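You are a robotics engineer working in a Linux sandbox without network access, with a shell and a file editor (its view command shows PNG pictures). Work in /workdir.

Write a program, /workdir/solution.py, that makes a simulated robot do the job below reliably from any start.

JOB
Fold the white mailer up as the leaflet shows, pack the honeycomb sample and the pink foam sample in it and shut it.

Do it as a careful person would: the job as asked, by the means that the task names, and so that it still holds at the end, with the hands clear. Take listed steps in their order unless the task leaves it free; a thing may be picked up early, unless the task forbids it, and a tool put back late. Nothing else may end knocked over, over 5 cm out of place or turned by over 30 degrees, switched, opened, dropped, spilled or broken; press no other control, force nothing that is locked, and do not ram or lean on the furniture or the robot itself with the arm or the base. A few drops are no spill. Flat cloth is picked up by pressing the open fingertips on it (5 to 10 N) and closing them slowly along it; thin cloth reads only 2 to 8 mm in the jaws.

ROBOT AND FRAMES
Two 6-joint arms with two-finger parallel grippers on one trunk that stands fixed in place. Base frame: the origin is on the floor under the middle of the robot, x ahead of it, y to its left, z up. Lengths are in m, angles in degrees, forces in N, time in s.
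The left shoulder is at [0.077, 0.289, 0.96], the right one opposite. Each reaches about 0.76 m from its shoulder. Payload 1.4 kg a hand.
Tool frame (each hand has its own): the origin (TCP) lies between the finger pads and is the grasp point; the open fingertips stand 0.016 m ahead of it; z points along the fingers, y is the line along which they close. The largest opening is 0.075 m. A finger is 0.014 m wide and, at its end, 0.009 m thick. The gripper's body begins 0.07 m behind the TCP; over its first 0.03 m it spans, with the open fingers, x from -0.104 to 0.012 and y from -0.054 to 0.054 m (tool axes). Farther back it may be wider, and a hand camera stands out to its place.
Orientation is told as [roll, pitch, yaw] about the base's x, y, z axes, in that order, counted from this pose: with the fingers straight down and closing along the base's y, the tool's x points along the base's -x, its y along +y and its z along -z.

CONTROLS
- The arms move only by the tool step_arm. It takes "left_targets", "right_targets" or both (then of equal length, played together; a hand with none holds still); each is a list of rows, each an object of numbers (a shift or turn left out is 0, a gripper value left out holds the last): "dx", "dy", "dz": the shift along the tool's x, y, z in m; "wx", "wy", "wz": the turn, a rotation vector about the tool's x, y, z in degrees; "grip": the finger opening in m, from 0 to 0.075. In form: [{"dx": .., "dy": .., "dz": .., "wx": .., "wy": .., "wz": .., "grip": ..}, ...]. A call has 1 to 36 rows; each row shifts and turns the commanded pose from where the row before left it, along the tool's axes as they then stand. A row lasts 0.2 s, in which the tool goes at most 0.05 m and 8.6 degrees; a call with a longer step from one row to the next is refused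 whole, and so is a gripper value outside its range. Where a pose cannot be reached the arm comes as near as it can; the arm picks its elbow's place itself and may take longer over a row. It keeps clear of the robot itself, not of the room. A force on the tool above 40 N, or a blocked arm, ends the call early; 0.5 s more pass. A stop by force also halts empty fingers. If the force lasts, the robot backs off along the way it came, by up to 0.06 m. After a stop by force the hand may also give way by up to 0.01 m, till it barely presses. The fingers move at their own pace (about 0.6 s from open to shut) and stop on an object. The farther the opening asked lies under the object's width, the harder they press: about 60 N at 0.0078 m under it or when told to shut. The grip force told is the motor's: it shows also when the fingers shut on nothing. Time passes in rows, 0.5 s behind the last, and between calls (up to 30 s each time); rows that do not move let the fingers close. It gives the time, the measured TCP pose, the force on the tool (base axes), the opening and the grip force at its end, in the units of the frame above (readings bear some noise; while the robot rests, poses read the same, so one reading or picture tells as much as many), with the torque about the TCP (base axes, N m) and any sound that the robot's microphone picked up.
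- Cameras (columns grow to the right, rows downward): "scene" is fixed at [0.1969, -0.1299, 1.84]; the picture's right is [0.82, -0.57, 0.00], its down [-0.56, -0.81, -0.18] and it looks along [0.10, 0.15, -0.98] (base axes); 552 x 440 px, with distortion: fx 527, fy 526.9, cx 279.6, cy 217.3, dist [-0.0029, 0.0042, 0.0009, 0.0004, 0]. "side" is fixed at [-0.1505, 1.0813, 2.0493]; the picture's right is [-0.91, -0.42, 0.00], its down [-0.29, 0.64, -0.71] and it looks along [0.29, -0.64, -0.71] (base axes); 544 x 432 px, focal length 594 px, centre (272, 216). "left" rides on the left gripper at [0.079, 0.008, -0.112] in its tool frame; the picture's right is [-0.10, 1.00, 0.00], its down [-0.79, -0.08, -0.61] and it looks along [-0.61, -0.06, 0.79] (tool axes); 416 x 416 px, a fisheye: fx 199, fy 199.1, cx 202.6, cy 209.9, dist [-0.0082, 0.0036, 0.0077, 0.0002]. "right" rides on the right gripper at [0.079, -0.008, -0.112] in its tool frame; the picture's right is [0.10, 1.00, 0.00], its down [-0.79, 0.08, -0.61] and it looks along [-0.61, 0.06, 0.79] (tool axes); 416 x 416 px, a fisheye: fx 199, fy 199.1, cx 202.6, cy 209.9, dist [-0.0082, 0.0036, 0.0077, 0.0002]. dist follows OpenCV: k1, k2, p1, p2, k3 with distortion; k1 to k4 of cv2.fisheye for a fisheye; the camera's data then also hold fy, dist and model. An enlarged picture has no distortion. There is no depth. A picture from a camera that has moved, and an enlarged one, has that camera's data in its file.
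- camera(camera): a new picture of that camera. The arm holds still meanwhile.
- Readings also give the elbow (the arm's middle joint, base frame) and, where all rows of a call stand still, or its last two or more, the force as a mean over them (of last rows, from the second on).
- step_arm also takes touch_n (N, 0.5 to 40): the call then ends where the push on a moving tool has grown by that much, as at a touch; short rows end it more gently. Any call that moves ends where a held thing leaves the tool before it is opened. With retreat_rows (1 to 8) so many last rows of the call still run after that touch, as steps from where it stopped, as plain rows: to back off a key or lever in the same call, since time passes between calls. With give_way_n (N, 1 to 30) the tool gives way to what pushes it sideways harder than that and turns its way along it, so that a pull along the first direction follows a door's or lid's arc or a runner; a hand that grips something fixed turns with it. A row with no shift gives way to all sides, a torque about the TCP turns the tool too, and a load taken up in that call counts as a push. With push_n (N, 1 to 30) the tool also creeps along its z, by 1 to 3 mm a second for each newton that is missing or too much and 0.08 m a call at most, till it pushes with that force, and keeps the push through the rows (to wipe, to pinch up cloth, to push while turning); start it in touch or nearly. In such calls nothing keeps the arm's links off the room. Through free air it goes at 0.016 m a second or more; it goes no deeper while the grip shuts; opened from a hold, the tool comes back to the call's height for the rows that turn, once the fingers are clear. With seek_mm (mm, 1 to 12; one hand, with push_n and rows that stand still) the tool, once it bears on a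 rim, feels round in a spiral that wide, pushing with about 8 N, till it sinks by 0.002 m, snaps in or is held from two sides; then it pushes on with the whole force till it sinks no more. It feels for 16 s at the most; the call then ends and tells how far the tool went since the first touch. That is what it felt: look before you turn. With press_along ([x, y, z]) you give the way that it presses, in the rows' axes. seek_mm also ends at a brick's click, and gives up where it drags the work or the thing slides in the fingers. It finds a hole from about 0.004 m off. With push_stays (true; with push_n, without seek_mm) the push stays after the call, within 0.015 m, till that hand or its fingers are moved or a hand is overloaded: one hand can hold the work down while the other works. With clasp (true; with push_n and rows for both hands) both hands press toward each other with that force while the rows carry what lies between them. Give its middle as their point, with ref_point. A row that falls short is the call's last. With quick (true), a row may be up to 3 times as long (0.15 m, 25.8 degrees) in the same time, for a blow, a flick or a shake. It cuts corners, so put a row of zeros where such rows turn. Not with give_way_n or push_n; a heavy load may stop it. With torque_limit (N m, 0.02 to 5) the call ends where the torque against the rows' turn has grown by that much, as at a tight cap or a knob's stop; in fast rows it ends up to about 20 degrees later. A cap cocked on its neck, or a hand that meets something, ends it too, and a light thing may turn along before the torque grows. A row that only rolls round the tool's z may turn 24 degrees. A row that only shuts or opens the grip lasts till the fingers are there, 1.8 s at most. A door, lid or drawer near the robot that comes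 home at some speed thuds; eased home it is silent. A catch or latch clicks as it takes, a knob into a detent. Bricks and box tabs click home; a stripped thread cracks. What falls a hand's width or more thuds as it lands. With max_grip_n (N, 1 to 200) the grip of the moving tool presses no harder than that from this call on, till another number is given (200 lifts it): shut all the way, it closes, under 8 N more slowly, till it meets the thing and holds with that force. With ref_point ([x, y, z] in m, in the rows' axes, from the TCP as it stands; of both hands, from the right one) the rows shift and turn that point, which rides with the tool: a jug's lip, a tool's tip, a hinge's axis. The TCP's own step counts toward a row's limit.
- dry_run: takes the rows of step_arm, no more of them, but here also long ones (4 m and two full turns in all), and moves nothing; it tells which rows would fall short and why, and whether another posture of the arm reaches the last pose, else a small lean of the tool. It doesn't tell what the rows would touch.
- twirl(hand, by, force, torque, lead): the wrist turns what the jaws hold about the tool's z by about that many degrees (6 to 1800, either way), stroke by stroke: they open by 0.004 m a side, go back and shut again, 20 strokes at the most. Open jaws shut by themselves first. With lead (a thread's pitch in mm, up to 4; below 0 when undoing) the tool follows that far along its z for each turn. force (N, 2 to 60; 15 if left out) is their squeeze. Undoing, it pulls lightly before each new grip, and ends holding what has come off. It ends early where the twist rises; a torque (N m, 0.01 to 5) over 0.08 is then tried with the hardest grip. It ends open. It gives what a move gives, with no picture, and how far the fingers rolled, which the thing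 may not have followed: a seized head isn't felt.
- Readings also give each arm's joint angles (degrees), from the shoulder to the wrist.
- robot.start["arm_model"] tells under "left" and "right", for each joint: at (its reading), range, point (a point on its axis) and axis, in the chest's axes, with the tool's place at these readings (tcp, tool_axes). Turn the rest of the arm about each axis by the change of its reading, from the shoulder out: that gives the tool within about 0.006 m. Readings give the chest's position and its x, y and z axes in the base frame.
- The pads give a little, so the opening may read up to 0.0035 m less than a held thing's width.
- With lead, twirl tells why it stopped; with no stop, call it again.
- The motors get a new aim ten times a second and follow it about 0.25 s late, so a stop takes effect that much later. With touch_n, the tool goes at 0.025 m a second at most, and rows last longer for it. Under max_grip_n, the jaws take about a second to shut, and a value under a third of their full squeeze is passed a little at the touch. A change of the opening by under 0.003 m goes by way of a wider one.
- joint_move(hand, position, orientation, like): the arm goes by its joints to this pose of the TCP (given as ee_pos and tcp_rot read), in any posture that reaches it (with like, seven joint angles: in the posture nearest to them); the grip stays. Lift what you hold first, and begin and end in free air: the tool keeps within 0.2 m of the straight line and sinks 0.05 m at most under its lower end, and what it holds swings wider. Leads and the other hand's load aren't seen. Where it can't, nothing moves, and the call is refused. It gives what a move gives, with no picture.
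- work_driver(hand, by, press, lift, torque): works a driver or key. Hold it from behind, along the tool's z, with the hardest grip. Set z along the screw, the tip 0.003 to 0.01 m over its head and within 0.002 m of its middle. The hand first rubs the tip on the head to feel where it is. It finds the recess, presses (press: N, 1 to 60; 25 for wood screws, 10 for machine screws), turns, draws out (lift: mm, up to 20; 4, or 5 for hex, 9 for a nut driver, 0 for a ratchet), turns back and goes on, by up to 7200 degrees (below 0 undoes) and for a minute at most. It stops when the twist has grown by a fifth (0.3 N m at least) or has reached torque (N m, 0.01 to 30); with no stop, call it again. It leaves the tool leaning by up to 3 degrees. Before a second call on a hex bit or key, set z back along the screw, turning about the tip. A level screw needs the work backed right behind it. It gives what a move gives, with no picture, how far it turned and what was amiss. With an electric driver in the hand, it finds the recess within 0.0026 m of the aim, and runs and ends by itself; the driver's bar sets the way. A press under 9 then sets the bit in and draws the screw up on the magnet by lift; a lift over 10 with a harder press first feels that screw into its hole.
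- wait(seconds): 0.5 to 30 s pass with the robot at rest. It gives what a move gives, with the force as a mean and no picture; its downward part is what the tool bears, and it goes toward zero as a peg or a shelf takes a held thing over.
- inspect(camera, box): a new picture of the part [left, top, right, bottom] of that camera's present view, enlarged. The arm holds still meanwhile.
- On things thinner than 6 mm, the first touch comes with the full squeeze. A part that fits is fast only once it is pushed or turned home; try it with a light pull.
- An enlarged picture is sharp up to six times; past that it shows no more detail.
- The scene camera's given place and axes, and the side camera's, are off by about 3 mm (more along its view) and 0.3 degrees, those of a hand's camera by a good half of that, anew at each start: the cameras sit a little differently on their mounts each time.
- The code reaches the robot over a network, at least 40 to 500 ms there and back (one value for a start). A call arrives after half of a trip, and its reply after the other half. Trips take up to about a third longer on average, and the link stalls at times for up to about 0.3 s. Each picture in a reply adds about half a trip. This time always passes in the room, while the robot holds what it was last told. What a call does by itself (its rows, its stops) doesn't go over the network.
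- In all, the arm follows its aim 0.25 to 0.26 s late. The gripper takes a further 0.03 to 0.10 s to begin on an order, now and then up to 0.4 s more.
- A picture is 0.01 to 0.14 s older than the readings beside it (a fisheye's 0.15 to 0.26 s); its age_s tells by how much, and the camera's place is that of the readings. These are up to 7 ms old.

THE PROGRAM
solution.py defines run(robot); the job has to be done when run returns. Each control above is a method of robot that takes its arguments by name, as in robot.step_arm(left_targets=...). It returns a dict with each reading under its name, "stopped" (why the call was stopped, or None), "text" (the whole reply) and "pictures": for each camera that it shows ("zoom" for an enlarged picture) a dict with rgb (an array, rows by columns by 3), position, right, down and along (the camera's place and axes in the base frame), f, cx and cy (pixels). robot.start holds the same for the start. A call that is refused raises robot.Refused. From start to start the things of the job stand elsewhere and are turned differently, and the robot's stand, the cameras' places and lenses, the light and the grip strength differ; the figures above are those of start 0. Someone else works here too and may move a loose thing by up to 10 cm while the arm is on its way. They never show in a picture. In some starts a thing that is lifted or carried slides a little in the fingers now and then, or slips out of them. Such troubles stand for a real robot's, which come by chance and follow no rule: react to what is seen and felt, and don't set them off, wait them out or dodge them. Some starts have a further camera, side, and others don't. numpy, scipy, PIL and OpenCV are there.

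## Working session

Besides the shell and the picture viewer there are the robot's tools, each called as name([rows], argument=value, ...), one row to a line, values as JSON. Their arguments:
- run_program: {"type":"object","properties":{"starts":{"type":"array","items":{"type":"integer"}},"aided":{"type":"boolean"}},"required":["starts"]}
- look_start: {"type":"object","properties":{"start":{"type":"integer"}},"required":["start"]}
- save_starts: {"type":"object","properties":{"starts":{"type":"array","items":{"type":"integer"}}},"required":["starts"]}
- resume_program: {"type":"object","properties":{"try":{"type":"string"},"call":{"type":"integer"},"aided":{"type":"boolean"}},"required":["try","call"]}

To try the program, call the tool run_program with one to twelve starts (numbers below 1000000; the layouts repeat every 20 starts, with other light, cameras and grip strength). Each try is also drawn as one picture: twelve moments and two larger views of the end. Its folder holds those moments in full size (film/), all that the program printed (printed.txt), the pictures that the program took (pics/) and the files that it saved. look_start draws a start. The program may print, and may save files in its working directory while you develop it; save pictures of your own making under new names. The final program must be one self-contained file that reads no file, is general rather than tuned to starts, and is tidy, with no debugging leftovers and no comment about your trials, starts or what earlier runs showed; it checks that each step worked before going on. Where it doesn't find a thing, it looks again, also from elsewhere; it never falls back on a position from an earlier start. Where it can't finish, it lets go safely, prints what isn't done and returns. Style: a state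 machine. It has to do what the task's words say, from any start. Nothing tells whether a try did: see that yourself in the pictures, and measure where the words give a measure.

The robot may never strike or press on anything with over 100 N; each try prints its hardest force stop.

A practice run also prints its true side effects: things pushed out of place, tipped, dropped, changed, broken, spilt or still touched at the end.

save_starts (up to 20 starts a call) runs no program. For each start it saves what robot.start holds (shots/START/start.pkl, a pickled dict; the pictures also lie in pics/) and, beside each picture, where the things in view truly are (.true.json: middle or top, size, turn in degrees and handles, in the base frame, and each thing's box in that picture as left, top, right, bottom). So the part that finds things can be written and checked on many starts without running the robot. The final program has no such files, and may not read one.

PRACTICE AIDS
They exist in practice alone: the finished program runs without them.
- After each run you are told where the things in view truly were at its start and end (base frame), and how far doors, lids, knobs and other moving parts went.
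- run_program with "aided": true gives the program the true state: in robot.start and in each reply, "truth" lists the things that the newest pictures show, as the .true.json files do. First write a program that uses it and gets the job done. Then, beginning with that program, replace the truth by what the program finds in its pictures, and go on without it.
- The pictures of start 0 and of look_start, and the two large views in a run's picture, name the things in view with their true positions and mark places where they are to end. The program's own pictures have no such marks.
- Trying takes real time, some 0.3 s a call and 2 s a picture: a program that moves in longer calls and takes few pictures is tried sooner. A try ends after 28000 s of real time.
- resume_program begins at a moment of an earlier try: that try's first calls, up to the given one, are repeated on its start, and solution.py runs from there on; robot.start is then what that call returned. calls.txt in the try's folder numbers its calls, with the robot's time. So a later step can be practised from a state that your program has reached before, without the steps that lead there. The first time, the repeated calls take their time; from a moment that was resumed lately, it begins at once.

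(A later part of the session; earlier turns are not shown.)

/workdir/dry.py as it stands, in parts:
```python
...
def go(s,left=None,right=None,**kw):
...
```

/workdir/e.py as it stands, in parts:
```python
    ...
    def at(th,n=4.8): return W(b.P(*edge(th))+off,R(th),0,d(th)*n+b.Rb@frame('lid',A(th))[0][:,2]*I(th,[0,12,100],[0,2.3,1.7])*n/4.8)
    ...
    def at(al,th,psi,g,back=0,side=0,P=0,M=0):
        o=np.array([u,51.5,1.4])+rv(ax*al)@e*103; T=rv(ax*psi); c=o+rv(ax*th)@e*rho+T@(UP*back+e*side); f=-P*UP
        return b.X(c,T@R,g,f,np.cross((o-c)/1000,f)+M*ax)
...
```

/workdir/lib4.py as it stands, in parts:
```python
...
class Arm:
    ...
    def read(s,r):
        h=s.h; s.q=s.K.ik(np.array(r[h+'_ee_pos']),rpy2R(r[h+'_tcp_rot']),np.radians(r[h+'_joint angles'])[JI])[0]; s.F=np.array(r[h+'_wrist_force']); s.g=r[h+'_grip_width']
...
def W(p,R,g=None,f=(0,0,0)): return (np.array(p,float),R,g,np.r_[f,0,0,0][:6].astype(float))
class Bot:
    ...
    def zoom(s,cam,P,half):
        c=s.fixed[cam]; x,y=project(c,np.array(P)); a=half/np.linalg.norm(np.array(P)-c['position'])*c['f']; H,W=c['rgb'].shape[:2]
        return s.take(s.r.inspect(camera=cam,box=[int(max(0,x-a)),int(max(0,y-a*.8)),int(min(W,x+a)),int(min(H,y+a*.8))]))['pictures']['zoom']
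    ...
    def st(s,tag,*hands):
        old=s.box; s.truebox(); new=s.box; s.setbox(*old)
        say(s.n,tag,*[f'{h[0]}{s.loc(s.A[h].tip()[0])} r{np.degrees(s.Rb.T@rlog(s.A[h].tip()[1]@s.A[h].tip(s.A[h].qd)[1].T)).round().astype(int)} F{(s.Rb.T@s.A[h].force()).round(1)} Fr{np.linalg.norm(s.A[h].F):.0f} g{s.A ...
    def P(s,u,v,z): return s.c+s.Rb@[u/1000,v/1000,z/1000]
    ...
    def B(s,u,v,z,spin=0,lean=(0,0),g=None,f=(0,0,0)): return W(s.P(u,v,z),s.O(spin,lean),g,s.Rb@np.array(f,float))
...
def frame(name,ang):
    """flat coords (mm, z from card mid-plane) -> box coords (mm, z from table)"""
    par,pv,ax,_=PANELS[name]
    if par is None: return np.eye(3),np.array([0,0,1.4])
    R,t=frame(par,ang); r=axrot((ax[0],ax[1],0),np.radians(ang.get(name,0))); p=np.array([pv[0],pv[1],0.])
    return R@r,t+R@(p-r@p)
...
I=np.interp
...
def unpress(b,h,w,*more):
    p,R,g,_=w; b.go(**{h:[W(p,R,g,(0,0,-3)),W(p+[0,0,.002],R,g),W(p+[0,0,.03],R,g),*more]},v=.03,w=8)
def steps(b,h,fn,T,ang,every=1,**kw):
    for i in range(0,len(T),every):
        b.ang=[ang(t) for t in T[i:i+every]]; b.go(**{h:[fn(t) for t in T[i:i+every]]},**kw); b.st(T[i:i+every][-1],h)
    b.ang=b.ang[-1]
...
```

```bash
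cd /workdir && cat lib4.py
```

```text
import numpy as np, pickle, cv2
from scipy.spatial.transform import Rotation as Rot
from scipy.optimize import least_squares
np.set_printoptions(precision=4,suppress=True,linewidth=200)
LIVE=True
R0=np.diag([-1.,1,-1]); HANDS=('left','right')
def rpy2R(a): return Rot.from_euler('xyz',a,degrees=True).as_matrix()@R0
def R2rpy(R): return Rot.from_matrix(R@R0).as_euler('xyz',degrees=True)
def rv(v): return cv2.Rodrigues(np.radians(np.array(v,float)))[0]
def rexp(v): return cv2.Rodrigues(np.array(v,float))[0]
def rlog(R): return Rot.from_matrix(R).as_rotvec()
def unit(v): v=np.array(v,float); return v/np.linalg.norm(v)
TXT=open('log.txt','w')
def say(*a): print(*a,file=TXT,flush=True)
JI=[0,1,3,4,5,6]
def axrot(a,t):
    K=np.array([[0,-a[2],a[1]],[a[2],0,-a[0]],[-a[1],a[0],0]]); return np.eye(3)+np.sin(t)*K+(1-np.cos(t))*K@K
class Kin:
    def __init__(s,start,h):
        m=start['arm_model'][h]; C=np.array(start['chest axes']).T; o=np.array(start['chest position'])
        s.q0=np.radians(m['at'])[JI]; s.lim=np.radians(m['range'])[JI]
        s.pt=np.array(m['point'])[JI]@C.T+o; a=np.array(m['axis'])[JI]@C.T; s.ax=a/np.linalg.norm(a,axis=1)[:,None]
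        s.p0=C@m['tcp']+o; u,_,vt=np.linalg.svd(C@np.array(m['tool_axes']).T); s.R0=u@vt
    def fk(s,q,full=False):
        R=np.eye(3); t=np.zeros(3); pts=np.zeros((6,3)); axs=np.zeros((6,3))
        for j in range(6):
            pts[j]=R@s.pt[j]+t; axs[j]=R@s.ax[j]; R=R@axrot(s.ax[j],q[j]-s.q0[j]); t=pts[j]-R@s.pt[j]
        p=R@s.p0+t; R=R@s.R0
        if full: return p,R,np.vstack([np.cross(axs,p-pts).T,axs.T]),pts
        return p,R
    def ik(s,p,R,q,n=30):
        q=np.array(q,float)
        for i in range(n):
            pq,Rq,J,_=s.fk(q,True); e=np.r_[p-pq,Rot.from_matrix(R@Rq.T).as_rotvec()*.2]; J[3:]*=.2
            if np.linalg.norm(e)<2e-5: break
            d=J.T@np.linalg.solve(J@J.T+1e-5*np.eye(6),e); q=np.clip(q+d*min(1,.4/np.abs(d).max()),s.lim[:,0],s.lim[:,1])
        return q,np.linalg.norm(e)
HALF=[(0,-99.7),(6,-101.3),(9.5,-105),(11,-110.7),(96.2,-110.7),(96.2,-108.8),(118,-107),(143,-92.7),(143,-59),(139,-54.8),(138,-53.9),(158.7,-53.2),(158.7,-49),(222,-46),(222,-10),(224.7,-8),(224.7,8),(222,10),(222,46),(158.7,49),(158.7,53.2),(138,53.9),(139,55),(143,59),(143,93),(118,107.5),(96,109),(96,115),(104,118),(113,124),(122,133),(130,145),(137.3,156.5),(137.3,187.3),(88,204.5),(88,211.5),(82.8,211.5),(82.8,243),(81.5,251),(76.5,258),(69,263),(61,264.5),(0,264.5)]
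OUT=np.array(HALF+[(-u,v) for u,v in HALF[-2:0:-1]])/1000
def samples(poly,step,minlen=0.008):
    P=[];N=[]
    for a,b in zip(poly,np.roll(poly,-1,0)):
        L=np.linalg.norm(b-a)
        if L<minlen: continue
        n=max(1,int(L/step)); t=(b-a)/L
        for i in range(n): P.append(a+(b-a)*(i+.5)/n); N.append([t[1],-t[0]])
    return np.array(P),np.array(N)
def project(c,P,pos=None,Rc=None):
    if pos is None: pos=np.array(c['position']); Rc=camR(c)
    q=(P-pos)@Rc
    if c.get('model')=='fisheye':
        r=np.hypot(q[...,0],q[...,1])+1e-12; t=np.arctan2(r,q[...,2]); k=c['dist']; t2=t*t
        s=t*(1+t2*(k[0]+t2*(k[1]+t2*(k[2]+t2*k[3]))))/r; x=q[...,0]*s; y=q[...,1]*s
    else:
        z=np.maximum(q[...,2],1e-6); x=q[...,0]/z; y=q[...,1]/z
        if c.get('dist') is not None:
            k=c['dist']; r2=x*x+y*y; s=1+r2*(k[0]+r2*(k[1]+r2*k[4]))
            x,y=x*s+2*k[2]*x*y+k[3]*(r2+2*x*x),y*s+k[2]*(r2+2*y*y)+2*k[3]*x*y
    return np.stack([x*c['f']+c['cx'],y*c.get('fy',c['f'])+c['cy']],-1)
def camR(c):
    u,_,vt=np.linalg.svd(np.array([c['right'],c['down'],c['along']]).T); return u@vt
def classes(rgb):
    im=rgb.astype(np.float32)+1; R,G,B=im[...,0],im[...,1],im[...,2]
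    gr=np.log(G/R); lum=np.log(G)
    m=(gr>0.13)&(G>40)&(G>B*0.95)
    g0=np.median(gr[m]); l0=np.median(lum[m])
    w=(lum>l0+0.35)&(np.abs(np.log(B/G))<0.3)&(gr>-0.2); gw=np.median(gr[w]); lw=np.median(lum[w])
    t=np.clip((gr-gw)/(g0-gw),0,1)
    table=np.clip(t*3-1,0,1)*np.clip((lum-l0+1.0)*3,0,1)
    card=np.clip(2-t*3,0,1)*np.clip((lum-l0)*5,0,1)
    return card,table,R
def samp(im,xy): return cv2.remap(im,xy[...,0].astype(np.float32),xy[...,1].astype(np.float32),cv2.INTER_LINEAR,borderValue=0)
def fit_cam(c,P,N,pos,Rc,ranges=(25,18,12,8,5,3,3,2.5)):
    card,table,R=classes(c['rgb']); pos0=pos.copy()
    for rg in ranges:
        out=((pos-P)*N).sum(1)>0; Q=P.copy(); Q[out,2]-=0.0028
        x=project(c,Q,pos,Rc); T=np.cross([0,0,1.],N); t=project(c,Q+T*1e-3,pos,Rc)-x; n=np.stack([t[:,1],-t[:,0]],1); n/=np.linalg.norm(n,axis=1)[:,None]
        n*=np.sign(((project(c,Q+N*1e-3,pos,Rc)-x)*n).sum(1))[:,None]
        Q[out,2]+=0.0014; x=project(c,Q,pos,Rc)
        s=np.arange(-rg,rg+.01,.5); X=x[:,None]+s[None,:,None]*n[:,None]; nn=n[:,None]
        gr=samp(R,X-nn*.75)-samp(R,X+nn*.75)
        sc=samp(card,X-nn*2.5)*samp(table,X+nn*2.5)*gr
        k=np.clip((sc*np.exp(-.5*(s/rg)**2)).argmax(1),1,len(s)-2); i=np.arange(len(x)); ok=sc[i,k]>8
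        a,b,d=gr[i,k-1],gr[i,k],gr[i,k+1]; off=s[k]+.5*np.clip((a-d)/(2*(a-2*b+d)-1e-6),-1,1)
        J=np.zeros((len(x),6))
        for j in range(6):
            e=np.zeros(6); e[j]=1e-4
            J[:,j]=((project(c,Q,pos+e[:3],Rot.from_rotvec(e[3:]).as_matrix()@Rc)-x)*n).sum(1)/1e-4
        d=np.zeros(6); sg=max(rg/5,.5)
        for it in range(6):
            r=off-J@d; w=ok/(1+(r/sg)**2)**(1 if it<3 else 2)
            H=J.T@(J*w[:,None])/sg**2+np.diag([1/.01**2]*3+[1/.1**2]*3)
            d=np.linalg.solve(H,J.T@(w*off)/sg**2)
        pos=pos+d[:3]; Rc=Rot.from_rotvec(d[3:]).as_matrix()@Rc
    good=ok&(np.abs(r)<1)
    return pos,Rc,int(good.sum()),float(np.sqrt(np.mean(r[good]**2))),np.sqrt(np.diag(np.linalg.inv(H))),(x+n*off[:,None])[good]
def blank_pts(cx,cy,yaw):
    P,N=samples(OUT,0.005); Rb=rv([0,0,yaw])
    return np.c_[P,np.zeros(len(P))]@Rb.T+[cx,cy,0.7428],np.c_[N,np.zeros(len(N))]@Rb.T
PLAY=np.radians([.33,1.05,.7,.7,.75,.5]); KP=np.array([80,80,80,10,10,10.]); TIP=np.array([0,0,.016])
class Arm:
    def __init__(s,start,h):
        s.h=h; s.K=Kin(start,h); s.off=np.zeros(6); s.mount=np.zeros(6); s.side=np.zeros(6); s.push=np.zeros(6); s.trim=np.zeros(6)
        c=start['pictures'][h]; p,R=np.array(start[h+'_ee_pos']),rpy2R(start[h+'_tcp_rot']); s.cp=R.T@(c['position']-p); s.cR=R.T@camR(c)
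        s.read(start); s.cmd=(p,R); s.qd=s.q.copy(); s.ext=s.q.copy()
    def read(s,r):
        h=s.h; s.q=s.K.ik(np.array(r[h+'_ee_pos']),rpy2R(r[h+'_tcp_rot']),np.radians(r[h+'_joint angles'])[JI])[0]; s.F=np.array(r[h+'_wrist_force']); s.g=r[h+'_grip_width']
    def tip(s,q=None):
        p,R=s.K.fk((s.q if q is None else q)+s.off); return p+R@TIP,R
    def cam(s,q=None,off=None,mount=None):
        m=s.mount if mount is None else mount; p,R=s.K.fk((s.q if q is None else q)+(s.off if off is None else off)); return p+R@(s.cp+m[:3]),R@rexp(m[3:])@s.cR
    def solve(s,p,R,q=None):
        q,e=s.K.ik(p-R@TIP,R,(s.qd if q is None else q)+s.off); return q-s.off,e
    def force(s):
        p,R,J,_=s.K.fk(s.q,True); A=(J[:3]+np.cross(J[3:].T,R@TIP).T).T; w=1/(PLAY*KP)
        return np.linalg.lstsq(A*w[:,None],(s.q-s.qc+PLAY*s.side)*KP*w,rcond=None)[0]
    def command(s,q,push):
        for j in range(6):
            d=q[j]-s.ext[j]
            if d*s.side[j]>0: s.ext[j]=q[j]
            elif abs(d)>.001: s.side[j]=np.sign(d); s.ext[j]=q[j]
        s.qd=q; s.push=push
        p,R,J,_=s.K.fk(q,True)
        s.qc=np.clip(q+PLAY*s.side+s.trim+J.T@np.r_[push[:3],np.cross(R@TIP,push[:3])+push[3:]]/KP,s.K.lim[:,0]+.01,s.K.lim[:,1]-.01)
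        return s.K.fk(s.qc)
def W(p,R,g=None,f=(0,0,0)): return (np.array(p,float),R,g,np.r_[f,0,0,0][:6].astype(float))
class Bot:
    def __init__(s,robot):
        s.r=robot; s.last=robot.start
        if STATE:
            s.A={h:Arm.__new__(Arm) for h in HANDS}
            for a in s.A.values(): a.K=Kin.__new__(Kin)
            s.load(); s.take(robot.start); s.n-=1
            for a in s.A.values(): a.push=np.zeros(6)
            if 'stops so far' in robot.start['text']: say('REPLAY HAD STOPS')
            for h in HANDS: s.sync(h)
            return
        s.A={h:Arm(robot.start,h) for h in HANDS}; s.obs=[]; s.T={}; s.take(robot.start); s.n=0
        s.fixed={k:{a:(b if a!='rgb' else b[:,:,:0]) for a,b in c.items()} for k,c in robot.start['pictures'].items() if k in('scene','side')}
    def take(s,r):
        s.last=r; s.n=getattr(s,'n',0)+1
        if 'left_ee_pos' in r:
            for a in s.A.values(): a.read(r)
        for t in r.get('truth',[]): s.T[t['name'].replace('white mailer ','')]=t
        return r
    def sync(s,h,p=None,R=None):
        a=s.A[h]
        if p is None: q=a.q
        else: q=a.solve(np.array(p),R,a.q)[0]
        p,R=a.K.fk(q); s.take(s.r.joint_move(hand=h,position=list(map(float,p)),orientation=list(map(float,R2rpy(R)))))
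        a.cmd=(p,R); a.qd=q.copy(); a.ext=q.copy(); a.side[:]=0; a.push=np.zeros(6); a.qc=q.copy()
    def send(s,poses,hold=0,**kw):
        rows={h:[] for h in poses}; n=len(next(iter(poses.values())))
        for i in range(n):
            k=1
            for h in poses:
                (p,R),g=poses[h][i]; p0,R0_=s.A[h].cmd; k=max(k,int(np.ceil(max(np.linalg.norm(p-p0)/.048,np.linalg.norm(rlog(R0_.T@R))/.146))))
            for h in poses:
                (p,R),g=poses[h][i]; p0,Ra=s.A[h].cmd; w=rlog(Ra.T@R)/k
                for j in range(k):
                    d=(Ra@rexp(w*j)).T@(p-p0)/k; row=dict(zip(('dx','dy','dz','wx','wy','wz'),map(float,np.r_[d,np.degrees(w)])))
                    if g is not None: row['grip']=float(g)
                    rows[h].append(row)
                s.A[h].cmd=(p,R)
        for h in rows: rows[h]+=[{}]*hold
        for i in range(0,len(next(iter(rows.values()))),36):
            r=s.take(s.r.step_arm(**{h+'_targets':x[i:i+36] for h,x in rows.items()},**kw))
            t=[l for l in r['text'].split('\n') if not l.startswith(('left_','right_','chest','time','left joints','right joints','stops so far'))]
            if t or r['stopped']: say('   !',s.n,t,r['stopped'])
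            if r['stopped'] or 'out of reach' in r['text']: raise RuntimeError('stopped')
    def go(s,left=None,right=None,v=.02,w=5,hold=2,**kw):
        ways={h:x for h,x in(('left',left),('right',right)) if x}; poses={h:[] for h in ways}
        for i in range(max(map(len,ways.values()))):
            seg={}; n=1
            for h,x in ways.items():
                a=s.A[h]; p0,Ra=a.tip(a.qd); p,R,g,f=x[min(i,len(x)-1)]; dr=rlog(Ra.T@R); seg[h]=(p0,Ra,a.push,p,dr,g,f)
                n=max(n,int(np.ceil(max(np.linalg.norm(p-p0)/v,np.degrees(np.linalg.norm(dr))/w,np.linalg.norm((f-a.push)[:3])/3)-.01)))
            for h,(p0,Ra,f0,p,dr,g,f) in seg.items():
                a=s.A[h]
                for k in range(1,n+1):
                    q,e=a.solve(p0+(p-p0)*k/n,Ra@rexp(dr*k/n))
                    if e>.001 and k==n: say('   ! ik short',h,round(e*1000,1),np.degrees(q).round())
                    poses[h].append((a.command(q,f0+(f-f0)*k/n),g))
        s.send(poses,hold,**kw)
    def settle(s,*hands,n=2,tol=.0015):
        for it in range(n):
            poses={}
            for h in hands:
                a=s.A[h]; e=a.qd-a.q
                if np.linalg.norm(a.tip()[0]-a.tip(a.qd)[0])<tol: continue
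                for j in range(6):
                    if abs(e[j])<.002: continue
                    if np.sign(e[j])==a.side[j]: a.trim[j]+=e[j]
                    else: a.side[j]=np.sign(e[j]); a.trim[j]=0
                poses[h]=[(a.command(a.qd,a.push),None)]
            if not poses: break
            s.send(poses,2)
        for h in hands: s.A[h].trim[:]=0
    def pic(s,h):
        c=s.take(s.r.camera(camera=h))['pictures'][h]; a=s.A[h]; R=camR(c)@a.cR.T
        c['q']=a.K.ik(np.array(c['position'])-R@a.cp,R,a.q)[0]; return c
    def zoom(s,cam,P,half):
        c=s.fixed[cam]; x,y=project(c,np.array(P)); a=half/np.linalg.norm(np.array(P)-c['position'])*c['f']; H,W=c['rgb'].shape[:2]
        return s.take(s.r.inspect(camera=cam,box=[int(max(0,x-a)),int(max(0,y-a*.8)),int(min(W,x+a)),int(min(H,y+a*.8))]))['pictures']['zoom']
    def setbox(s,x,y,yaw): s.box=np.array([x,y,yaw]); s.c=np.array([x,y,.74]); s.Rb=rv([0,0,yaw])
    def truth(s):
        T={short(t['name'].replace('white mailer ','')):t for t in s.last.get('truth',[])}; m=s.T['white mailer']; x0=np.r_[m['centre'][:2],m['yaw']]
        A=s.tang(); O=[((0,0),m['centre'][:2])]
        for k,p in(('front',(0,-51.5)),('back',(0,51.5)),('outerL',(-98.4,0)),('outerR',(98.4,0)),('topL',(-157.2,0)),('topR',(157.2,0)),('innerL',(-164,0)),('innerR',(164,0)),('lid',(0,110.4)),('tuck',(0,209.9))):
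            if k in T: O.append((on(k,A,*p)[:2]/1000,T[k]['pivot'][:2]))
        return least_squares(lambda x:np.r_[np.concatenate([rv([0,0,x[2]])[:2,:2]@p+x[:2]-q for p,q in O]),(x[2]-x0[2])*.001],x0).x
    def tang(s): return {short(k):t['now'] for k,t in s.T.items() if 'now' in t}
    def truebox(s):
        x=s.truth()
        if hasattr(s,'gauge'): a,b=s.gauge; x=np.r_[b[:2]+rv([0,0,b[2]-a[2]])[:2,:2]@(x-a)[:2],x[2]+b[2]-a[2]]
        s.setbox(*x)
    def st(s,tag,*hands):
        old=s.box; s.truebox(); new=s.box; s.setbox(*old)
        say(s.n,tag,*[f'{h[0]}{s.loc(s.A[h].tip()[0])} r{np.degrees(s.Rb.T@rlog(s.A[h].tip()[1]@s.A[h].tip(s.A[h].qd)[1].T)).round().astype(int)} F{(s.Rb.T@s.A[h].force()).round(1)} Fr{np.linalg.norm(s.A[h].F):.0f} g{s.A[h].g*1000:.1f}' for h in hands],' '.join(f'{k}={a:.0f}' for k,a in s.tang().items() if abs(a)>1.5),'| box',s.loc(np.r_[new[:2],.74])[:2],round(new[2]-old[2],1),s.T['white mailer']['tilt'] or '')
    def P(s,u,v,z): return s.c+s.Rb@[u/1000,v/1000,z/1000]
    def O(s,spin=0,lean=(0,0)):
        """lean: (toward +u, toward +v) of the pointing direction, deg; spin about vertical first"""
        return s.Rb@rv([lean[1],-lean[0],0])@rv([0,0,90+spin])@R0
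    def B(s,u,v,z,spin=0,lean=(0,0),g=None,f=(0,0,0)): return W(s.P(u,v,z),s.O(spin,lean),g,s.Rb@np.array(f,float))
    def X(s,p,R,g=None,f=(0,0,0),m=(0,0,0)): return W(s.P(*p),s.Rb@R,None if g is None else g/1000,np.r_[s.Rb@np.array(f,float),s.Rb@np.array(m,float)])
    def wait(s,t):
        while t>0: s.take(s.r.wait(seconds=min(t,30))); t-=30
    def loc(s,p): return (s.Rb.T@(p-s.c)*1000).round(1)
    def look(s,h):
        c=s.pic(h); P,N=blank_pts(*s.box); pos,Rc,n,rms,sd,X=fit_cam(c,P,N,*s.A[h].cam(c['q']))
        if n>100: s.obs.append((h,c['q'],s.Rb.T@(pos-s.c),s.Rb.T@Rc))
        say('look',h,n,round(rms,2),((pos-s.A[h].cam(c['q'])[0])*1000).round(1))
    def relook(s,h):
        s.look(h); h,q,p,R=s.obs[-1]; pm,Rm=s.A[h].cam(q); Rb=Rm@R.T; c=pm-Rb@p; s.setbox(c[0],c[1],np.degrees(np.arctan2(Rb[1,0],Rb[0,0]))); say('box now',s.box,c[2])
    def calibrate(s):
        pr=np.array(([.03]*6+[.0015]*3+[.003]*3)*2+[.01,.01,1.]); b0=s.box.copy()
        def f(x):
            Rb=rv([0,0,b0[2]+x[26]]); c=np.r_[b0[:2]+x[24:26],.74]; r=[x/pr]
            for h,q,p,R in s.obs:
                y=x[:12] if h=='left' else x[12:24]; pm,Rm=s.A[h].cam(q,y[:6],y[6:]); r+=[(c+Rb@p-pm)/.0006,rlog(Rb@R@Rm.T)/.003]
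            return np.concatenate(r)
        x=least_squares(f,np.zeros(27),loss='soft_l1',f_scale=2).x; s.setbox(*(b0+x[24:]))
        for h,y in zip(HANDS,(x[:12],x[12:24])): s.A[h].off=y[:6]; s.A[h].mount=y[6:]; say('cal',h,np.degrees(y[:6]).round(2),(y[6:9]*1e3).round(1))
        say('box',s.box,x[24:],'rms',f(x)[27:].std().round(2))
    def show(s,h,tag=''):
        a=s.A[h]; p,R=a.tip(); say(s.n,tag,h[0],'tip',s.loc(p),'err',(s.Rb.T@(p-a.tip(a.qd)[0])*1000).round(1),'F',(s.Rb.T@a.F).round(1),'Fe',(s.Rb.T@a.force()).round(1),'g',round(a.g*1000,1))
    def angles(s,*names):
        T={t['name'].replace('white mailer ',''):t for t in s.last.get('truth',[])}; m=T.get('white mailer')
        say('    box',m and '%s %s %s'%(s.loc(np.array(m['centre'])),m['yaw'],m['tilt']),{short(k):t['now'] for k,t in T.items() if 'now' in t and abs(t['now'])>.5})
    def load(s):
        d=pickle.loads(STATE); A=d.pop('A'); s.__dict__.update(d)
        for h in HANDS:
            k=A[h].pop('K'); s.A[h].__dict__.update(A[h]); s.A[h].K.__dict__.update(k)
    def save(s,name): say('CKPT',name,s.n); pickle.dump({k:v for k,v in s.__dict__.items() if k not in('r','last')}|{'A':{h:a.__dict__|{'K':a.K.__dict__} for h,a in s.A.items()}},open(name+'.ck','wb'))
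def startup(b):
    b.truebox()
    for h in HANDS: b.sync(h)
    park={'left':W([.3,.42,.95],R0,0),'right':W([.28,-.27,.95],R0,0)}
    b.go(left=[park['left']],right=[park['right']],v=.04,w=8)
    for h,sg in(('left',-1),('right',1)):
        for u,v,z,sp,lean in[(80,60,130,0,(-15,10)),(150,0,70,40,(-35,0)),(40,100,70,-50,(0,10)),(0,20,60,0,(0,30)),(60,90,60,70,(-20,10))]:
            b.go(**{h:[b.B(sg*u,v,z,sg*sp,(sg*lean[0],lean[1]))]},v=.04,w=8,hold=5); b.look(h)
        b.go(**{h:[park[h]]},v=.04,w=8)
    t=b.truth(); b.calibrate(); b.gauge=(t,b.box.copy()); return park
def short(k):
    w=k.split(); sd={'left':'L','right':'R'}.get(w[0],'')
    if sd: w=w[1:]
    return (w[0][0]+'ear' if w[-1]=='ear' else w[-1] if w[-1] in('top','wing') else w[0])+sd
def mirror(poly,su=1,sv=1): return [(su*u,sv*v) for u,v in poly]
def rect(u0,u1,v0,v1): return [(u0,v0),(u1,v0),(u1,v1),(u0,v1)]
EAR=[(95,54.8),(139,54.8),(143,59),(143,93),(118,107.3),(95,109)]
WING=[(87.2,114),(96,115),(104,118),(113,124),(122,133),(130,145),(137.3,156.5),(137.3,187.3),(87.2,204.5)]
TUCK=[(82.8,209.9),(82.8,243),(81.5,251),(76.5,258),(69,263),(61,264.5)]
PANELS={'base':(None,(0,0),(1,0),rect(-98.4,98.4,-51.5,51.5)),
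 'front':('base',(0,-51.5),(-1,0),rect(-95,95,-110.7,-51.5)),
 'back':('base',(0,51.5),(1,0),rect(-95,95,51.5,110.4)),
 'lid':('back',(0,110.4),(1,0),rect(-87.2,87.2,110.4,209.9)),
 'tuck':('lid',(0,209.9),(1,0),TUCK+mirror(TUCK,-1)[::-1])}
for _s,_k in((-1,'L'),(1,'R')):
    PANELS.update({'fear'+_k:('front',(_s*95,0),(0,-_s),mirror(EAR,_s,-1)),'bear'+_k:('back',(_s*95,0),(0,-_s),mirror(EAR,_s)),
     'outer'+_k:('base',(_s*98.4,0),(0,-_s),mirror(rect(98.4,157.2,-53.2,53.2),_s)),'top'+_k:('outer'+_k,(_s*157.2,0),(0,-_s),mirror(rect(157.2,164,-49,49),_s)),
     'inner'+_k:('top'+_k,(_s*164,0),(0,-_s),mirror([(164,-49),(222,-46),(222,46),(164,49)],_s)),'wing'+_k:('lid',(_s*87.2,0),(0,-_s),mirror(WING,_s))})
def frame(name,ang):
    """flat coords (mm, z from card mid-plane) -> box coords (mm, z from table)"""
    par,pv,ax,_=PANELS[name]
    if par is None: return np.eye(3),np.array([0,0,1.4])
    R,t=frame(par,ang); r=axrot((ax[0],ax[1],0),np.radians(ang.get(name,0))); p=np.array([pv[0],pv[1],0.])
    return R@r,t+R@(p-r@p)
def on(name,ang,u,v,z=0):
    R,t=frame(name,ang); return R@[u,v,z]+t
def aim(z,x):
    z=unit(z); y=unit(np.cross(z,x)); return np.c_[np.cross(y,z),y,z]
def sind(a): return np.sin(np.radians(a))
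def cosd(a): return np.cos(np.radians(a))

def drag(b,goal):
    for it in range(3):
        b.truebox(); d=goal-b.box; say('drag',b.box)
        if np.linalg.norm(d[:2])<.01 and abs(d[2])<2.5: return
        x0=b.box.copy(); H=lambda s,z,f=(0,0,0):b.B(s*128,0,z,0,(-s*25,0),0,f)
        b.go(left=[H(-1,70),H(-1,15)],right=[H(1,70),H(1,15)],v=.04,w=8)
        b.go(left=[H(-1,6),H(-1,4,(0,0,-9))],right=[H(1,6),H(1,4,(0,0,-9))],v=.008); ways={'left':[],'right':[]}
        n=int(max(np.linalg.norm(d[:2])/.008,abs(d[2])/3))+1
        for k in range(n+1):
            for h,s in(('left',-1),('right',1)):
                b.setbox(*(x0+d*(k+1)/n)); p1=H(s,4)[0]; b.setbox(*(x0+d*k/n)); p,R,g,f=H(s,4); ways[h].append(W(p,R,g,unit(p1-p)*4.5+[0,0,-9]))
        b.go(**ways); b.st('dragged','left','right'); P={h:b.A[h].tip() for h in HANDS}
        b.go(**{h:[W(P[h][0],ways[h][-1][1],0,(0,0,-7)),W(P[h][0]+[0,0,.004],ways[h][-1][1]),W(P[h][0]+[0,0,.05],ways[h][-1][1])] for h in HANDS})
    b.truebox()

def O(spin=0,lu=0,lv=0): return rv([lv,-lu,0])@rv([0,0,90+spin])@R0
UP=np.array([0,0,1.])
I=np.interp
def press(b,h,w,f=(0,0,-14),high=.05):
    p,R,g,_=w; b.go(**{h:[(p+[0,0,high],R,g,_),(p+[0,0,.006],R,g,_)]},v=.03,w=8); b.go(**{h:[W(p,R,g,(0,0,-3)),W(p,R,g,b.Rb@np.array(f,float))]},v=.008); b.st('hold',h)
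def unpress(b,h,w,*more):
    p,R,g,_=w; b.go(**{h:[W(p,R,g,(0,0,-3)),W(p+[0,0,.002],R,g),W(p+[0,0,.03],R,g),*more]},v=.03,w=8)
def steps(b,h,fn,T,ang,every=1,**kw):
    for i in range(0,len(T),every):
        b.ang=[ang(t) for t in T[i:i+every]]; b.go(**{h:[fn(t) for t in T[i:i+every]]},**kw); b.st(T[i:i+every][-1],h)
    b.ang=b.ang[-1]
def TA(b,k,default): return b.tang()[k] if LIVE else default
def eye(b,h):
    """true tip minus model tip (world)"""
    if not LIVE: return np.zeros(3)
    a=b.A[h]; c=b.pic(h); P,N=blank_pts(*b.box); p0,R0_=a.cam(c['q']); pos,Rc,n,rms,sd,X=fit_cam(c,P,N,p0,R0_); t=a.tip(c['q'])[0]; e=pos+Rc@R0_.T@(t-p0)
    say('    eye',n,b.loc(e),(sd[:3]*1e3).round(1)); return e-t
def engage(b,h,p,R,d,n=6.,high=.05,see=True):
    a=b.A[h]; q=p-d*.005; b.go(**{h:[W(q+UP*high,R,0),W(q+UP*.016,R)]},v=.03,w=8); b.go(**{h:[W(q+UP*.012,R)]},v=.003,hold=3)
    if see: e=eye(b,h); p=p-e; q=q-e
    b.go(**{h:[W(q+UP*.005,R)]},v=.003); b.settle(h,tol=.001); b.st('hover',h)
    b.go(**{h:[W(q-UP*.001,R),W(q-UP*.001,R,None,-4*UP)]},v=.004); b.st('down',h)
    if not LIVE: return p
    for i in range(5):
        c,Rc=a.tip(); b.go(**{h:[W(c+d*.002,R,None,n*d-3.5*UP)]},v=.002); e=a.tip()[0]; b.st('slide',h)
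        if (e-c)@d<.001:
            if (p-e)@d<.001: break
            n+=1.5
    return e
```

```bash
cd /workdir && cat e.py mk.py dry.py
```

```text
def back1(b):
    B=b.B; hold=B(30,5,6,70,(-30,28),0); b.ang={}; press(b,'right',hold,(-1,2,-14))
    A=lambda th:{'back':th,'lid':I(th,[0,16,100],[0,11,10]),'wingL':I(th,[0,12],[0,3])}
    edge=lambda th:on('wingL',A(th),-97,201,-.5)
    R=lambda th:b.O(0,(0,I(th,[0,30,70],[0,5,0])))
    d=lambda th:b.Rb@unit([-30,51,0]-edge(th))
    c=engage(b,'left',b.P(*edge(0)+[-1,7,-1]),R(0),d(0)); off=c-b.P(*edge(0))
    def at(th,n=4.8): return W(b.P(*edge(th))+off,R(th),0,d(th)*n+b.Rb@frame('lid',A(th))[0][:,2]*I(th,[0,12,100],[0,2.3,1.7])*n/4.8)
    steps(b,'left',at,[0,2,4,6,8,10,12,15,18,22,26,30,35,40,45,50,55,60,65,70,75,80,85,90],A,4,v=.008); b.zoom('side',b.P(0,0,30),.25)
    b.ang=[A(t) for t in(80,70,60,50,45)]; b.go(left=[at(t,I(t,[45,80],[1,4])) for t in(80,70,60,50,45)]); b.ang={'back':45}
    b.go(left=[W(at(45)[0]+b.Rb@[0,.012,.015],R(45)),B(-125,80,150)]); b.st('rest','left')
    unpress(b,'right',hold,B(150,-20,110,45,(-30,10)),B(260,-20,200,0,(-20,0))); b.st('free')
def seesaw(b,th):
    B=b.B; T=[th+20,th,th-10,th-20,th-30,5]; b.ang={}
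    b.go(left=[B(*on('bearL',{'back':t},-125,92,5)) for t in T],v=.01); b.st('tipped','left'); b.go(left=[B(-125,92,170),B(-100,0,210)]); b.st('free'); b.zoom('side',b.P(0,0,30),.25)
def frontpinch(b,al,u=40,R=O(-90,20),psi0=-25,rho=34,top=140,rest=84):
    h='left'; e=np.array([0,-1.,0]); ax=np.cross(e,UP)
    def at(al,th,psi,g,back=0,side=0,P=0,M=0):
        o=np.array([u,51.5,1.4])+rv(ax*al)@e*103; T=rv(ax*psi); c=o+rv(ax*th)@e*rho+T@(UP*back+e*side); f=-P*UP
        return b.X(c,T@R,g,f,np.cross((o-c)/1000,f)+M*ax)
    b.ang={}; b.go(left=[at(al,al,psi0,60,75,5)],v=.03,w=8); b.go(left=[at(al,al,psi0,60,0,5)],v=.01); b.st('around',h); t=90+psi0
    b.go(left=[at(al-2,(al+t)/2,psi0,20,0,2),at(al-6,t,psi0,0,P=2)],v=.004,hold=3); b.st('pinched',h)
    for k in(.25,.5,.75,1):
        th=t+(90-t)*k; b.go(left=[at((al-6)*(1-k),th,th-90,0,P=4,M=.25)],v=.01); b.st(k,h)
    S={'back':al}; steps(b,h,lambda t:at(0,t,t-90,0,P=4,M=.25),list(range(95,top+1,5)),lambda t:S|{'front':t},3); b.zoom('side',b.P(0,0,30),.25); b.wait(30); b.st('held',h)
    T=list(range(top,rest,-5)); b.ang=[S|{'front':t} for t in T]; b.go(left=[at(0,t,t-90,0,P=2) for t in T]); b.ang=S|{'front':rest}
    b.go(left=[at(0,rest,rest-90,30)],hold=2); b.go(left=[at(0,rest,rest-90,30,60)]); b.st('rest',h); b.truebox()
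def run(robot):
    b=Bot(robot)
    back1(b); th=TA(b,'back',45)
    if th<25: return
    b.save('b1'); seesaw(b,th); th=TA(b,'back',45); b.save('see'); frontpinch(b,th); b.save('front')
import sys,glob,pickle,os
lib=os.environ.get('LIB','lib4.py'); st='STATE=None\n'
if len(sys.argv)>2:
    run=sorted(glob.glob(f'runs/{sys.argv[1]}*'))[-1]; d=open(f'{run}/{sys.argv[2]}.ck','rb').read(); st=f'STATE={d!r}\n'; print('resume',run,'call',pickle.loads(d)['n'])
open('solution.py','w').write(st+open(lib).read()+open('e.py').read())
"""offline run of e.py: kinematics + clearances only.  usage: dry.py [RUN ckpt] ; b.ang = planned panel angles"""
import sys,glob,pickle,os,geo,numpy as np
STATE=None
if len(sys.argv)>2: STATE=open(sorted(glob.glob(f'runs/{sys.argv[1]}*'))[-1]+f'/{sys.argv[2]}.ck','rb').read()
exec(open(os.environ.get('LIB','lib4.py')).read().replace("TXT=open('log.txt','w')","TXT=sys.stdout")); exec(open('e.py').read())
LIVE=False
class R_:
    start=pickle.load(open('shots/19/start.pkl','rb'))
_go=Bot.go; Bot.send=lambda s,*a,**k:None
for n in('settle','pic','zoom','show','angles','save','wait','look','st','truebox','relook','sync'): setattr(Bot,n,lambda s,*a,**k:None)
def go(s,left=None,right=None,**kw):
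    ways={h:x for h,x in(('left',left),('right',right)) if x}; n=max(map(len,ways.values())); worst={}; bt=(999,); qs={h:[] for h in ways}
    for i in range(n):
        _go(s,**{h:[x[min(i,len(x)-1)]] for h,x in ways.items()},**kw); parts={}
        for h in HANDS:
            a=s.A[h]; w=ways[h][min(i,len(ways[h])-1)] if h in ways else None
            if w and w[2] is not None: a.g=w[2]
            parts[h]=geo.armpts(a.K,a.qd+a.off,a.g); a.q=a.qd.copy()
            if h in ways: qs[h].append(np.degrees(a.qd))
            A=s.ang[min(i,len(s.ang)-1)] if isinstance(getattr(s,'ang',{}),list) else getattr(s,'ang',{})
            for (k,p),d in geo.clear(globals(),parts[h],s.c,s.Rb,A).items():
                k='f' if k in('f+','f-') else k
                if d<(-4 if k=='f' and p!='slab' else 10): key=f'{h[0]}.{k}/{p}'; worst[key]=min(worst.get(key,(99,)),(round(d),i))
        bt=min(bt,geo.between(parts['left'],parts['right'])+(i,))
    lim=any(np.abs(np.array(q)[:,3]).max()>82 or np.abs(np.array(q)[:,5]).max()>110 or np.abs(np.array(q)[:,4]-90).max()>82 or np.array(q)[:,2].min()<25 or np.array(q)[:,2].max()>170 for q in qs.values())
    if worst or lim or bt[0]<45 or os.environ.get('ALL'): print(sys._getframe(1).f_lineno,{h[0]:' '.join(f'{a:.0f}..{b:.0f}' for a,b in zip(np.min(q,0)[2:],np.max(q,0)[2:])) for h,q in qs.items()},' '.join(f'{k}={d}@{i}' for k,(d,i) in worst.items()),bt if bt[0]<60 else '')
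Bot.go=go
run(R_())
```

View /workdir/start0/pics/000_scene.png

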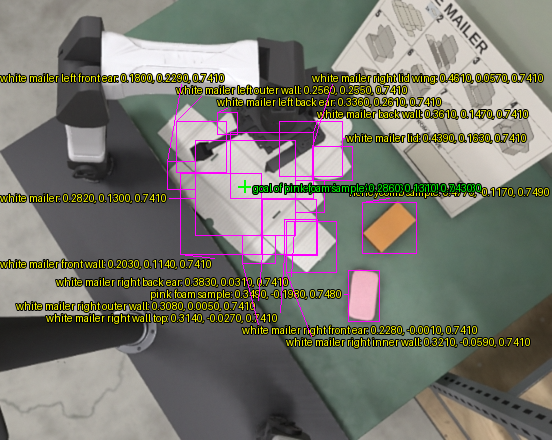

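View /workdir/start0/pics/000_side.png

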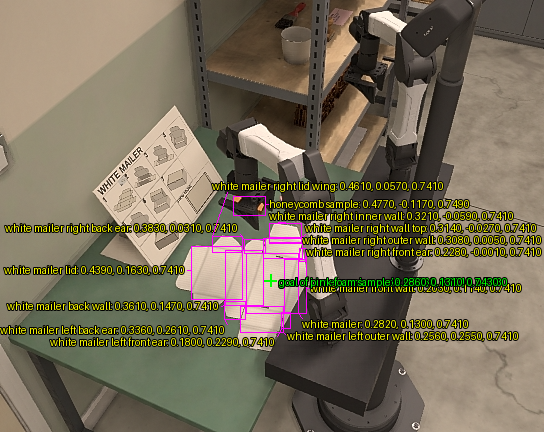

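```bash
cd /workdir && ls runs | tail -8 && ls runs/032* && cat runs/032*/log.txt | cut -c1-200 && ls v && cat geo.py
```

```text
025_start19
026_start19
027_start19
028_start19
029_start19
030_start19
031_start19
032_start19
calls.txt
film
film.png
log.txt
pics
printed.txt
solution.py
52 hold r[34.6  0.9  3.3] r[-1 -1  0] F[ 2.2 -3.3 15.7] Fr18 g0.0  | box [1.  2.3] -0.1 
    eye 86 [-98.4 209.7  14.1] [0.5 0.3 0.3]
57 hover l[-99.4 216.4   5.9] r[0 0 0] F[ 0.1  0.1 -0.4] Fr7 g0.0  | box [1.  2.5] -0.1 
58 down l[-99.5 216.3  -1. ] r[0 0 0] F[0.1 0.  3.6] Fr10 g0.0  | box [1.  2.5] -0.1 
59 slide l[-93.9 210.9   0.1] r[-1 -1  0] F[-1.7  5.2  3.1] Fr11 g0.0  | box [1.  2.5] -0.1 
60 slide l[-93.2 210.3   0.3] r[ 0 -1  0] F[-2.4  5.7  3. ] Fr12 g0.0  | box [1.  2.5] -0.1 
61 6 l[-93.7 209.5  18.9] r[0 0 0] F[-2.   4.7 -1.1] Fr11 g0.0 back=4 lid=3 wingL=2 | box [0.9 2.6] -0.1 
62 15 l[-93.9 201.3  50.9] r[0 0 0] F[-2.   5.4 -1.7] Fr11 g0.0 back=13 lid=10 wingL=3 | box [0.9 2.6] -0.1 
63 30 l[-94.1 182.6  87.2] r[0 0 0] F[-2.   5.2  0.6] Fr10 g0.0 back=27 lid=13 wingL=2 | box [0.6 2.7] -0.1 
64 50 l[-83.7 107.1 115.4] r[-9 -1  0] F[ 0.2 -0.5 -1.7] Fr5 g0.0 back=9 lid=-2 | box [0.8 2.5] -0.1 
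65 70 l[-86.2  68.1 137.3] r[-7 -1  0] F[-0.1 -0.9 -0.5] Fr4 g0.0 back=9 lid=-2 | box [0.8 2.6] 0.0 
66 90 l[-84.4  35.8 140.5] r[-3 -2  0] F[ 0.2 -0.   0.3] Fr4 g0.0 back=9 lid=-2 | box [0.8 2.7] -0.0 
69 rest l[-125.1   80.4  148. ] r[0 0 0] F[ 0.1  0.1 -1.2] Fr3 g0.0 back=9 lid=-2 | box [0.6 2.7] 0.1 
70 free back=9 lid=-2 | box [0.5 3.8] 0.0 7
a.png
all.png
blank.png
left.png
scene.png
side.png
import numpy as np, pickle
from scipy.spatial import cKDTree
def boxpts(x0,x1,y0,y1,z0,z1,s=8):
    g=[np.linspace(a,b,max(2,int((b-a)/s)+1)) for a,b in((x0,x1),(y0,y1),(z0,z1))]
    P=np.stack(np.meshgrid(*g),-1).reshape(-1,3); return P[((P==[x0,y0,z0])|(P==[x1,y1,z1])).any(1)]
def handpts(g):
    """mm, origin at fingertip, tool axes -> dict of parts"""
    F=[]
    for z in np.arange(0,-87,-4.3):
        t=-z/86; x0=-7-53*t**1.25; x1=7+5*t; th=9+13*t
        for x in np.linspace(x0,x1,int((x1-x0)/5)+2): F+=[(x,g/2,z),(x,g/2+th,z),(x,g/2+th/2,z)]
    F=np.array(F); w=max(46,g/2+17)
    a=np.linspace(0,2*np.pi,16,endpoint=False)
    cyl=np.array([(-45+32*np.cos(t),32*np.sin(t),z) for t in a for z in range(-116,-190,-12)])
    return {'f+':F,'f-':F*[1,-1,1],'body':np.vstack([boxpts(-104 if g>30 else -96,12,-w,w,-116,-86),cyl]),'cam':np.vstack([np.array([79,0,-128])+22*sph(),boxpts(0,66,-6,6,-134,-122)])}
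def sph(n=40):
    i=np.arange(n)+.5; z=1-2*i/n; a=i*2.39996; return np.c_[np.sqrt(1-z*z)*np.cos(a),np.sqrt(1-z*z)*np.sin(a),z]
S=sph()
def armpts(K,q,g):
    p,R,J,pts=K.fk(q,True); tip=p+R@[0,0,.016]; d={k:v/1000@R.T+tip for k,v in handpts(g*1000).items()}
    ax4=J[3:,3]; ax5=J[3:,4]
    cs=[(pts[3]+ax4*t,.035) for t in(-.02,.02)]+[(pts[4]-ax5*t,.035) for t in(0,.04)]+[((pts[3]+pts[4])/2,.035)]
    d['wrist']=np.vstack([c+r*S for c,r in cs]); d['fore']=np.vstack([pts[2]+(pts[3]-pts[2])*t+.04*S for t in np.linspace(0,.9,8)])
    return d
def polydist(P,poly):
    A=np.array(poly,float); B=np.roll(A,-1,0); E=B-A; D=P[:,None,:2]-A
    t=np.clip((D*E).sum(-1)/(E*E).sum(-1),0,1); d=np.linalg.norm(D-t[...,None]*E,axis=-1).min(1)
    c=E[:,0]*D[...,1]-E[:,1]*D[...,0]; d[(c>=-20).all(1)|(c<=20).all(1)]=0
    return np.hypot(d,P[:,2])-1.4
def clear(G,parts,c,Rb,ang):
    out={}
    for k,P in parts.items():
        out[k,'table']=(P[:,2].min()-.74)*1000
        out[k,'slab']=np.maximum(P[:,0]-.169,P[:,2]-.845).min()*1000
        if k=='fore': continue
        Q=(P-c)@Rb*1000
        for n,(_,_,_,poly) in G['PANELS'].items():
            R,t=G['frame'](n,ang); L=(Q-t)@R; m=np.abs(L[:,2])<40
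            if m.any(): out[k,n]=polydist(L[m],poly).min()
    return out
def between(A,B):
    best=(9,None,None)
    for kb,Pb in B.items():
        T=cKDTree(Pb)
        for ka,Pa in A.items(): best=min(best,(T.query(Pa,distance_upper_bound=.3)[0].min(),ka,kb))
    return round(best[0]*1000),best[1],best[2]
```

```bash
cd /workdir
python - <<'EOF'
s=open('e.py').read()
i=s.index('    def at(th,n=4.8)'); j=s.index('def seesaw')
s=s[:i]+'''    def at(th,n=4.8,drop=0,out=0): return W(b.P(*edge(th)+[0,out,-drop])+off,R(th),0,d(th)*n+b.Rb@frame('lid',A(th))[0][:,2]*I(th,[0,12,100],[0,2.3,1.7])*n/4.8)
    steps(b,'left',at,[0,3,6,9,12,15,18,22,26,30],A,10,v=.015)
    b.ang={'back':9}; b.go(left=[at(22,3),at(14,1.5),at(8,0,0,8),at(8,0,28,10)],v=.015); b.st('under','left')
    b.go(left=[at(6,0,16,0),at(6,4.8,16,-2)],v=.005); b.st('again','left')
    deep=lambda th,n=4.8:at(th,n*I(th,[30,70],[1,.4]),16,I(th,[30,90],[-2,0]))
    steps(b,'left',deep,[9,12,15,18,22,26,30,35,40,45,50,55,60,65,70,75,80,85,90,95],A,5,v=.015); b.zoom('side',b.P(0,0,30),.25)
    b.ang=[A(t) for t in(80,70,60,50,45)]; b.go(left=[deep(t,I(t,[45,80],[0,4])) for t in(80,70,60,50,45)]); b.ang={'back':45}
    b.go(left=[W(deep(45)[0]+b.Rb@[-.01,.02,.03],R(45)),B(-125,80,180)]); b.st('rest','left')
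    unpress(b,'right',hold,B(150,-20,110,45,(-30,10)),B(260,-20,200,0,(-20,0))); b.st('free')
'''+s[j:]
open('e.py','w').write(s)
EOF
python dry.py 030 base | cut -c1-200 | head -40; python mk.py 030 base
```

```text
320 {'l': '78..88 60..61 90..91 10..11'} l.body/tuck=5@4 
320 {'l': '91..106 56..60 90..90 11..13'} l.body/tuck=4@2 r.body/lid=-1@4 r.body/tuck=3@4 r.wrist/tuck=7@4 
14 {'l': '76..95 59..61 90..91 10..12'} l.body/tuck=5@0 
320 {'l': '84..97 59..73 53..57 -65..-60'} l.wrist/lid=1@2 l.wrist/tuck=1@2 
320 {'l': '76..76 80..80 52..52 -67..-67'} l.wrist/lid=0@0 l.wrist/tuck=1@0 
30 {'l': '76..141 10..80 52..80 -67..-43'} l.wrist/lid=0@0 l.wrist/tuck=1@0 
resume runs/030_start19 call 48
```

resume_program(try="030_start19", call=48, aided=true)

```text
start 19: the program ran to its end; ended at 139 s after 24 calls; force stops 0; side effects: none; picture: runs/033_start19/film.png
truly, at the start (base frame, m): white mailer middle [0.319, 0.122, 0.741], turned -91.0 degrees; honeycomb sample middle [0.42, -0.144, 0.749], turned 72.0 degrees; white mailer inside top [0.323, 0.122, 0.743], turned -91.0 degrees; pink foam sample middle [0.605, -0.082, 0.748], turned 38.0 degrees; white mailer front wall middle [0.238, 0.123, 0.741], turned to -0.0 degrees (shut 90.0, open 0.0); white mailer back wall middle [0.4, 0.121, 0.741], turned to -0.0 degrees (shut 90.0, open 0.0); white mailer left outer wall middle [0.32, 0.25, 0.741], turned to -0.0 degrees (shut 90.0, open 0.0); white mailer left front ear middle [0.241, 0.24, 0.741], turned to -0.0 degrees (shut 90.0, open 0.0); white mailer right outer wall middle [0.318, -0.006, 0.741], turned to -0.0 degrees (shut 90.0, open 0.0); white mailer left back ear middle [0.4, 0.238, 0.741], turned to 0.0 degrees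 (shut 90.0, open 0.0); white mailer right front ear middle [0.238, 0.005, 0.741], turned to -0.0 degrees (shut 90.0, open 0.0); white mailer left wall top middle [0.321, 0.283, 0.741], turned to -0.0 degrees (shut 90.0, open 0.0); white mailer right back ear middle [0.397, 0.004, 0.741], turned to 0.0 degrees (shut 90.0, open 0.0); white mailer right wall top middle [0.317, -0.039, 0.741], turned to -0.0 degrees (shut 90.0, open 0.0); white mailer lid middle [0.48, 0.12, 0.741], turned to -0.0 degrees (shut 90.0, open 0.0); white mailer left inner wall middle [0.321, 0.315, 0.741], turned to -0.0 degrees (shut 90.0, open 0.0)
truly, at the end (base frame, m): white mailer middle [0.346, 0.185, 0.745], turned -80.0 degrees; honeycomb sample middle [0.42, -0.144, 0.749], turned 72.0 degrees; white mailer inside top [0.35, 0.186, 0.746], turned -80.0 degrees; pink foam sample middle [0.605, -0.082, 0.748], turned 38.0 degrees; white mailer left back ear middle [0.404, 0.315, 0.742], turned to 0.0 degrees (shut 90.0, open 0.0); white mailer left outer wall middle [0.324, 0.311, 0.745], turned to 0.0 degrees (shut 90.0, open 0.0); white mailer left wall top middle [0.318, 0.344, 0.745], turned to 0.5 degrees (shut 90.0, open 0.0); white mailer left lid wing middle [0.485, 0.32, 0.742], turned to -0.4 degrees (shut 90.0, open 0.0); white mailer left inner wall middle [0.313, 0.375, 0.746], turned to -0.0 degrees (shut 90.0, open 0.0); white mailer right inner wall middle [0.379, -0.005, 0.746], turned to -0.0 degrees (shut 90.0, open 0.0); white mailer back wall middle [0.426, 0.199, 0.742], turned to 5.3 degrees (shut 90.0, open 0.0); white mailer right wall top middle [0.374, 0.027, 0.745], turned to 0.6 degrees (shut 90.0, open 0.0); white mailer left front ear middle [0.248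, 0.287, 0.751], turned to 0.0 degrees (shut 90.0, open 0.0); white mailer lid middle [0.504, 0.213, 0.742], turned to -2.0 degrees (shut 90.0, open 0.0); white mailer right outer wall middle [0.368, 0.059, 0.745], turned to 0.0 degrees (shut 90.0, open 0.0); white mailer right front ear middle [0.288, 0.056, 0.751], turned to 0.0 degrees (shut 90.0, open 0.0)
truly, parts that move: white mailer front wall turns from 90 (shut) to 0 (open) degrees: -0 at the start, -0 to 0.1 on the way, 0.1 at the end; white mailer back wall turns from 90 (shut) to 0 (open) degrees: -0 at the start, -0 to 26.4 on the way, 5.3 at the end; white mailer left outer wall turns from 90 (shut) to 0 (open) degrees: -0 at the start, -0 to -0 on the way, 0 at the end; white mailer left front ear turns from 90 (shut) to 0 (open) degrees: -0 at the start, -0 to -0 on the way, 0 at the end; white mailer right outer wall turns from 90 (shut) to 0 (open) degrees: -0 at the start, -0 to -0 on the way, 0 at the end; white mailer left back ear turns from 90 (shut) to 0 (open) degrees: 0 at the start, 0 to 0.1 on the way, 0 at the end; white mailer right front ear turns from 90 (shut) to 0 (open) degrees: -0 at the start, -0 to 0.1 on the way, 0 at the end; white mailer left wall top turns from 90 (shut) to 0 (open) degrees: -0 at the start, -0 to 0.5 on the way, 0.5 at the end
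```

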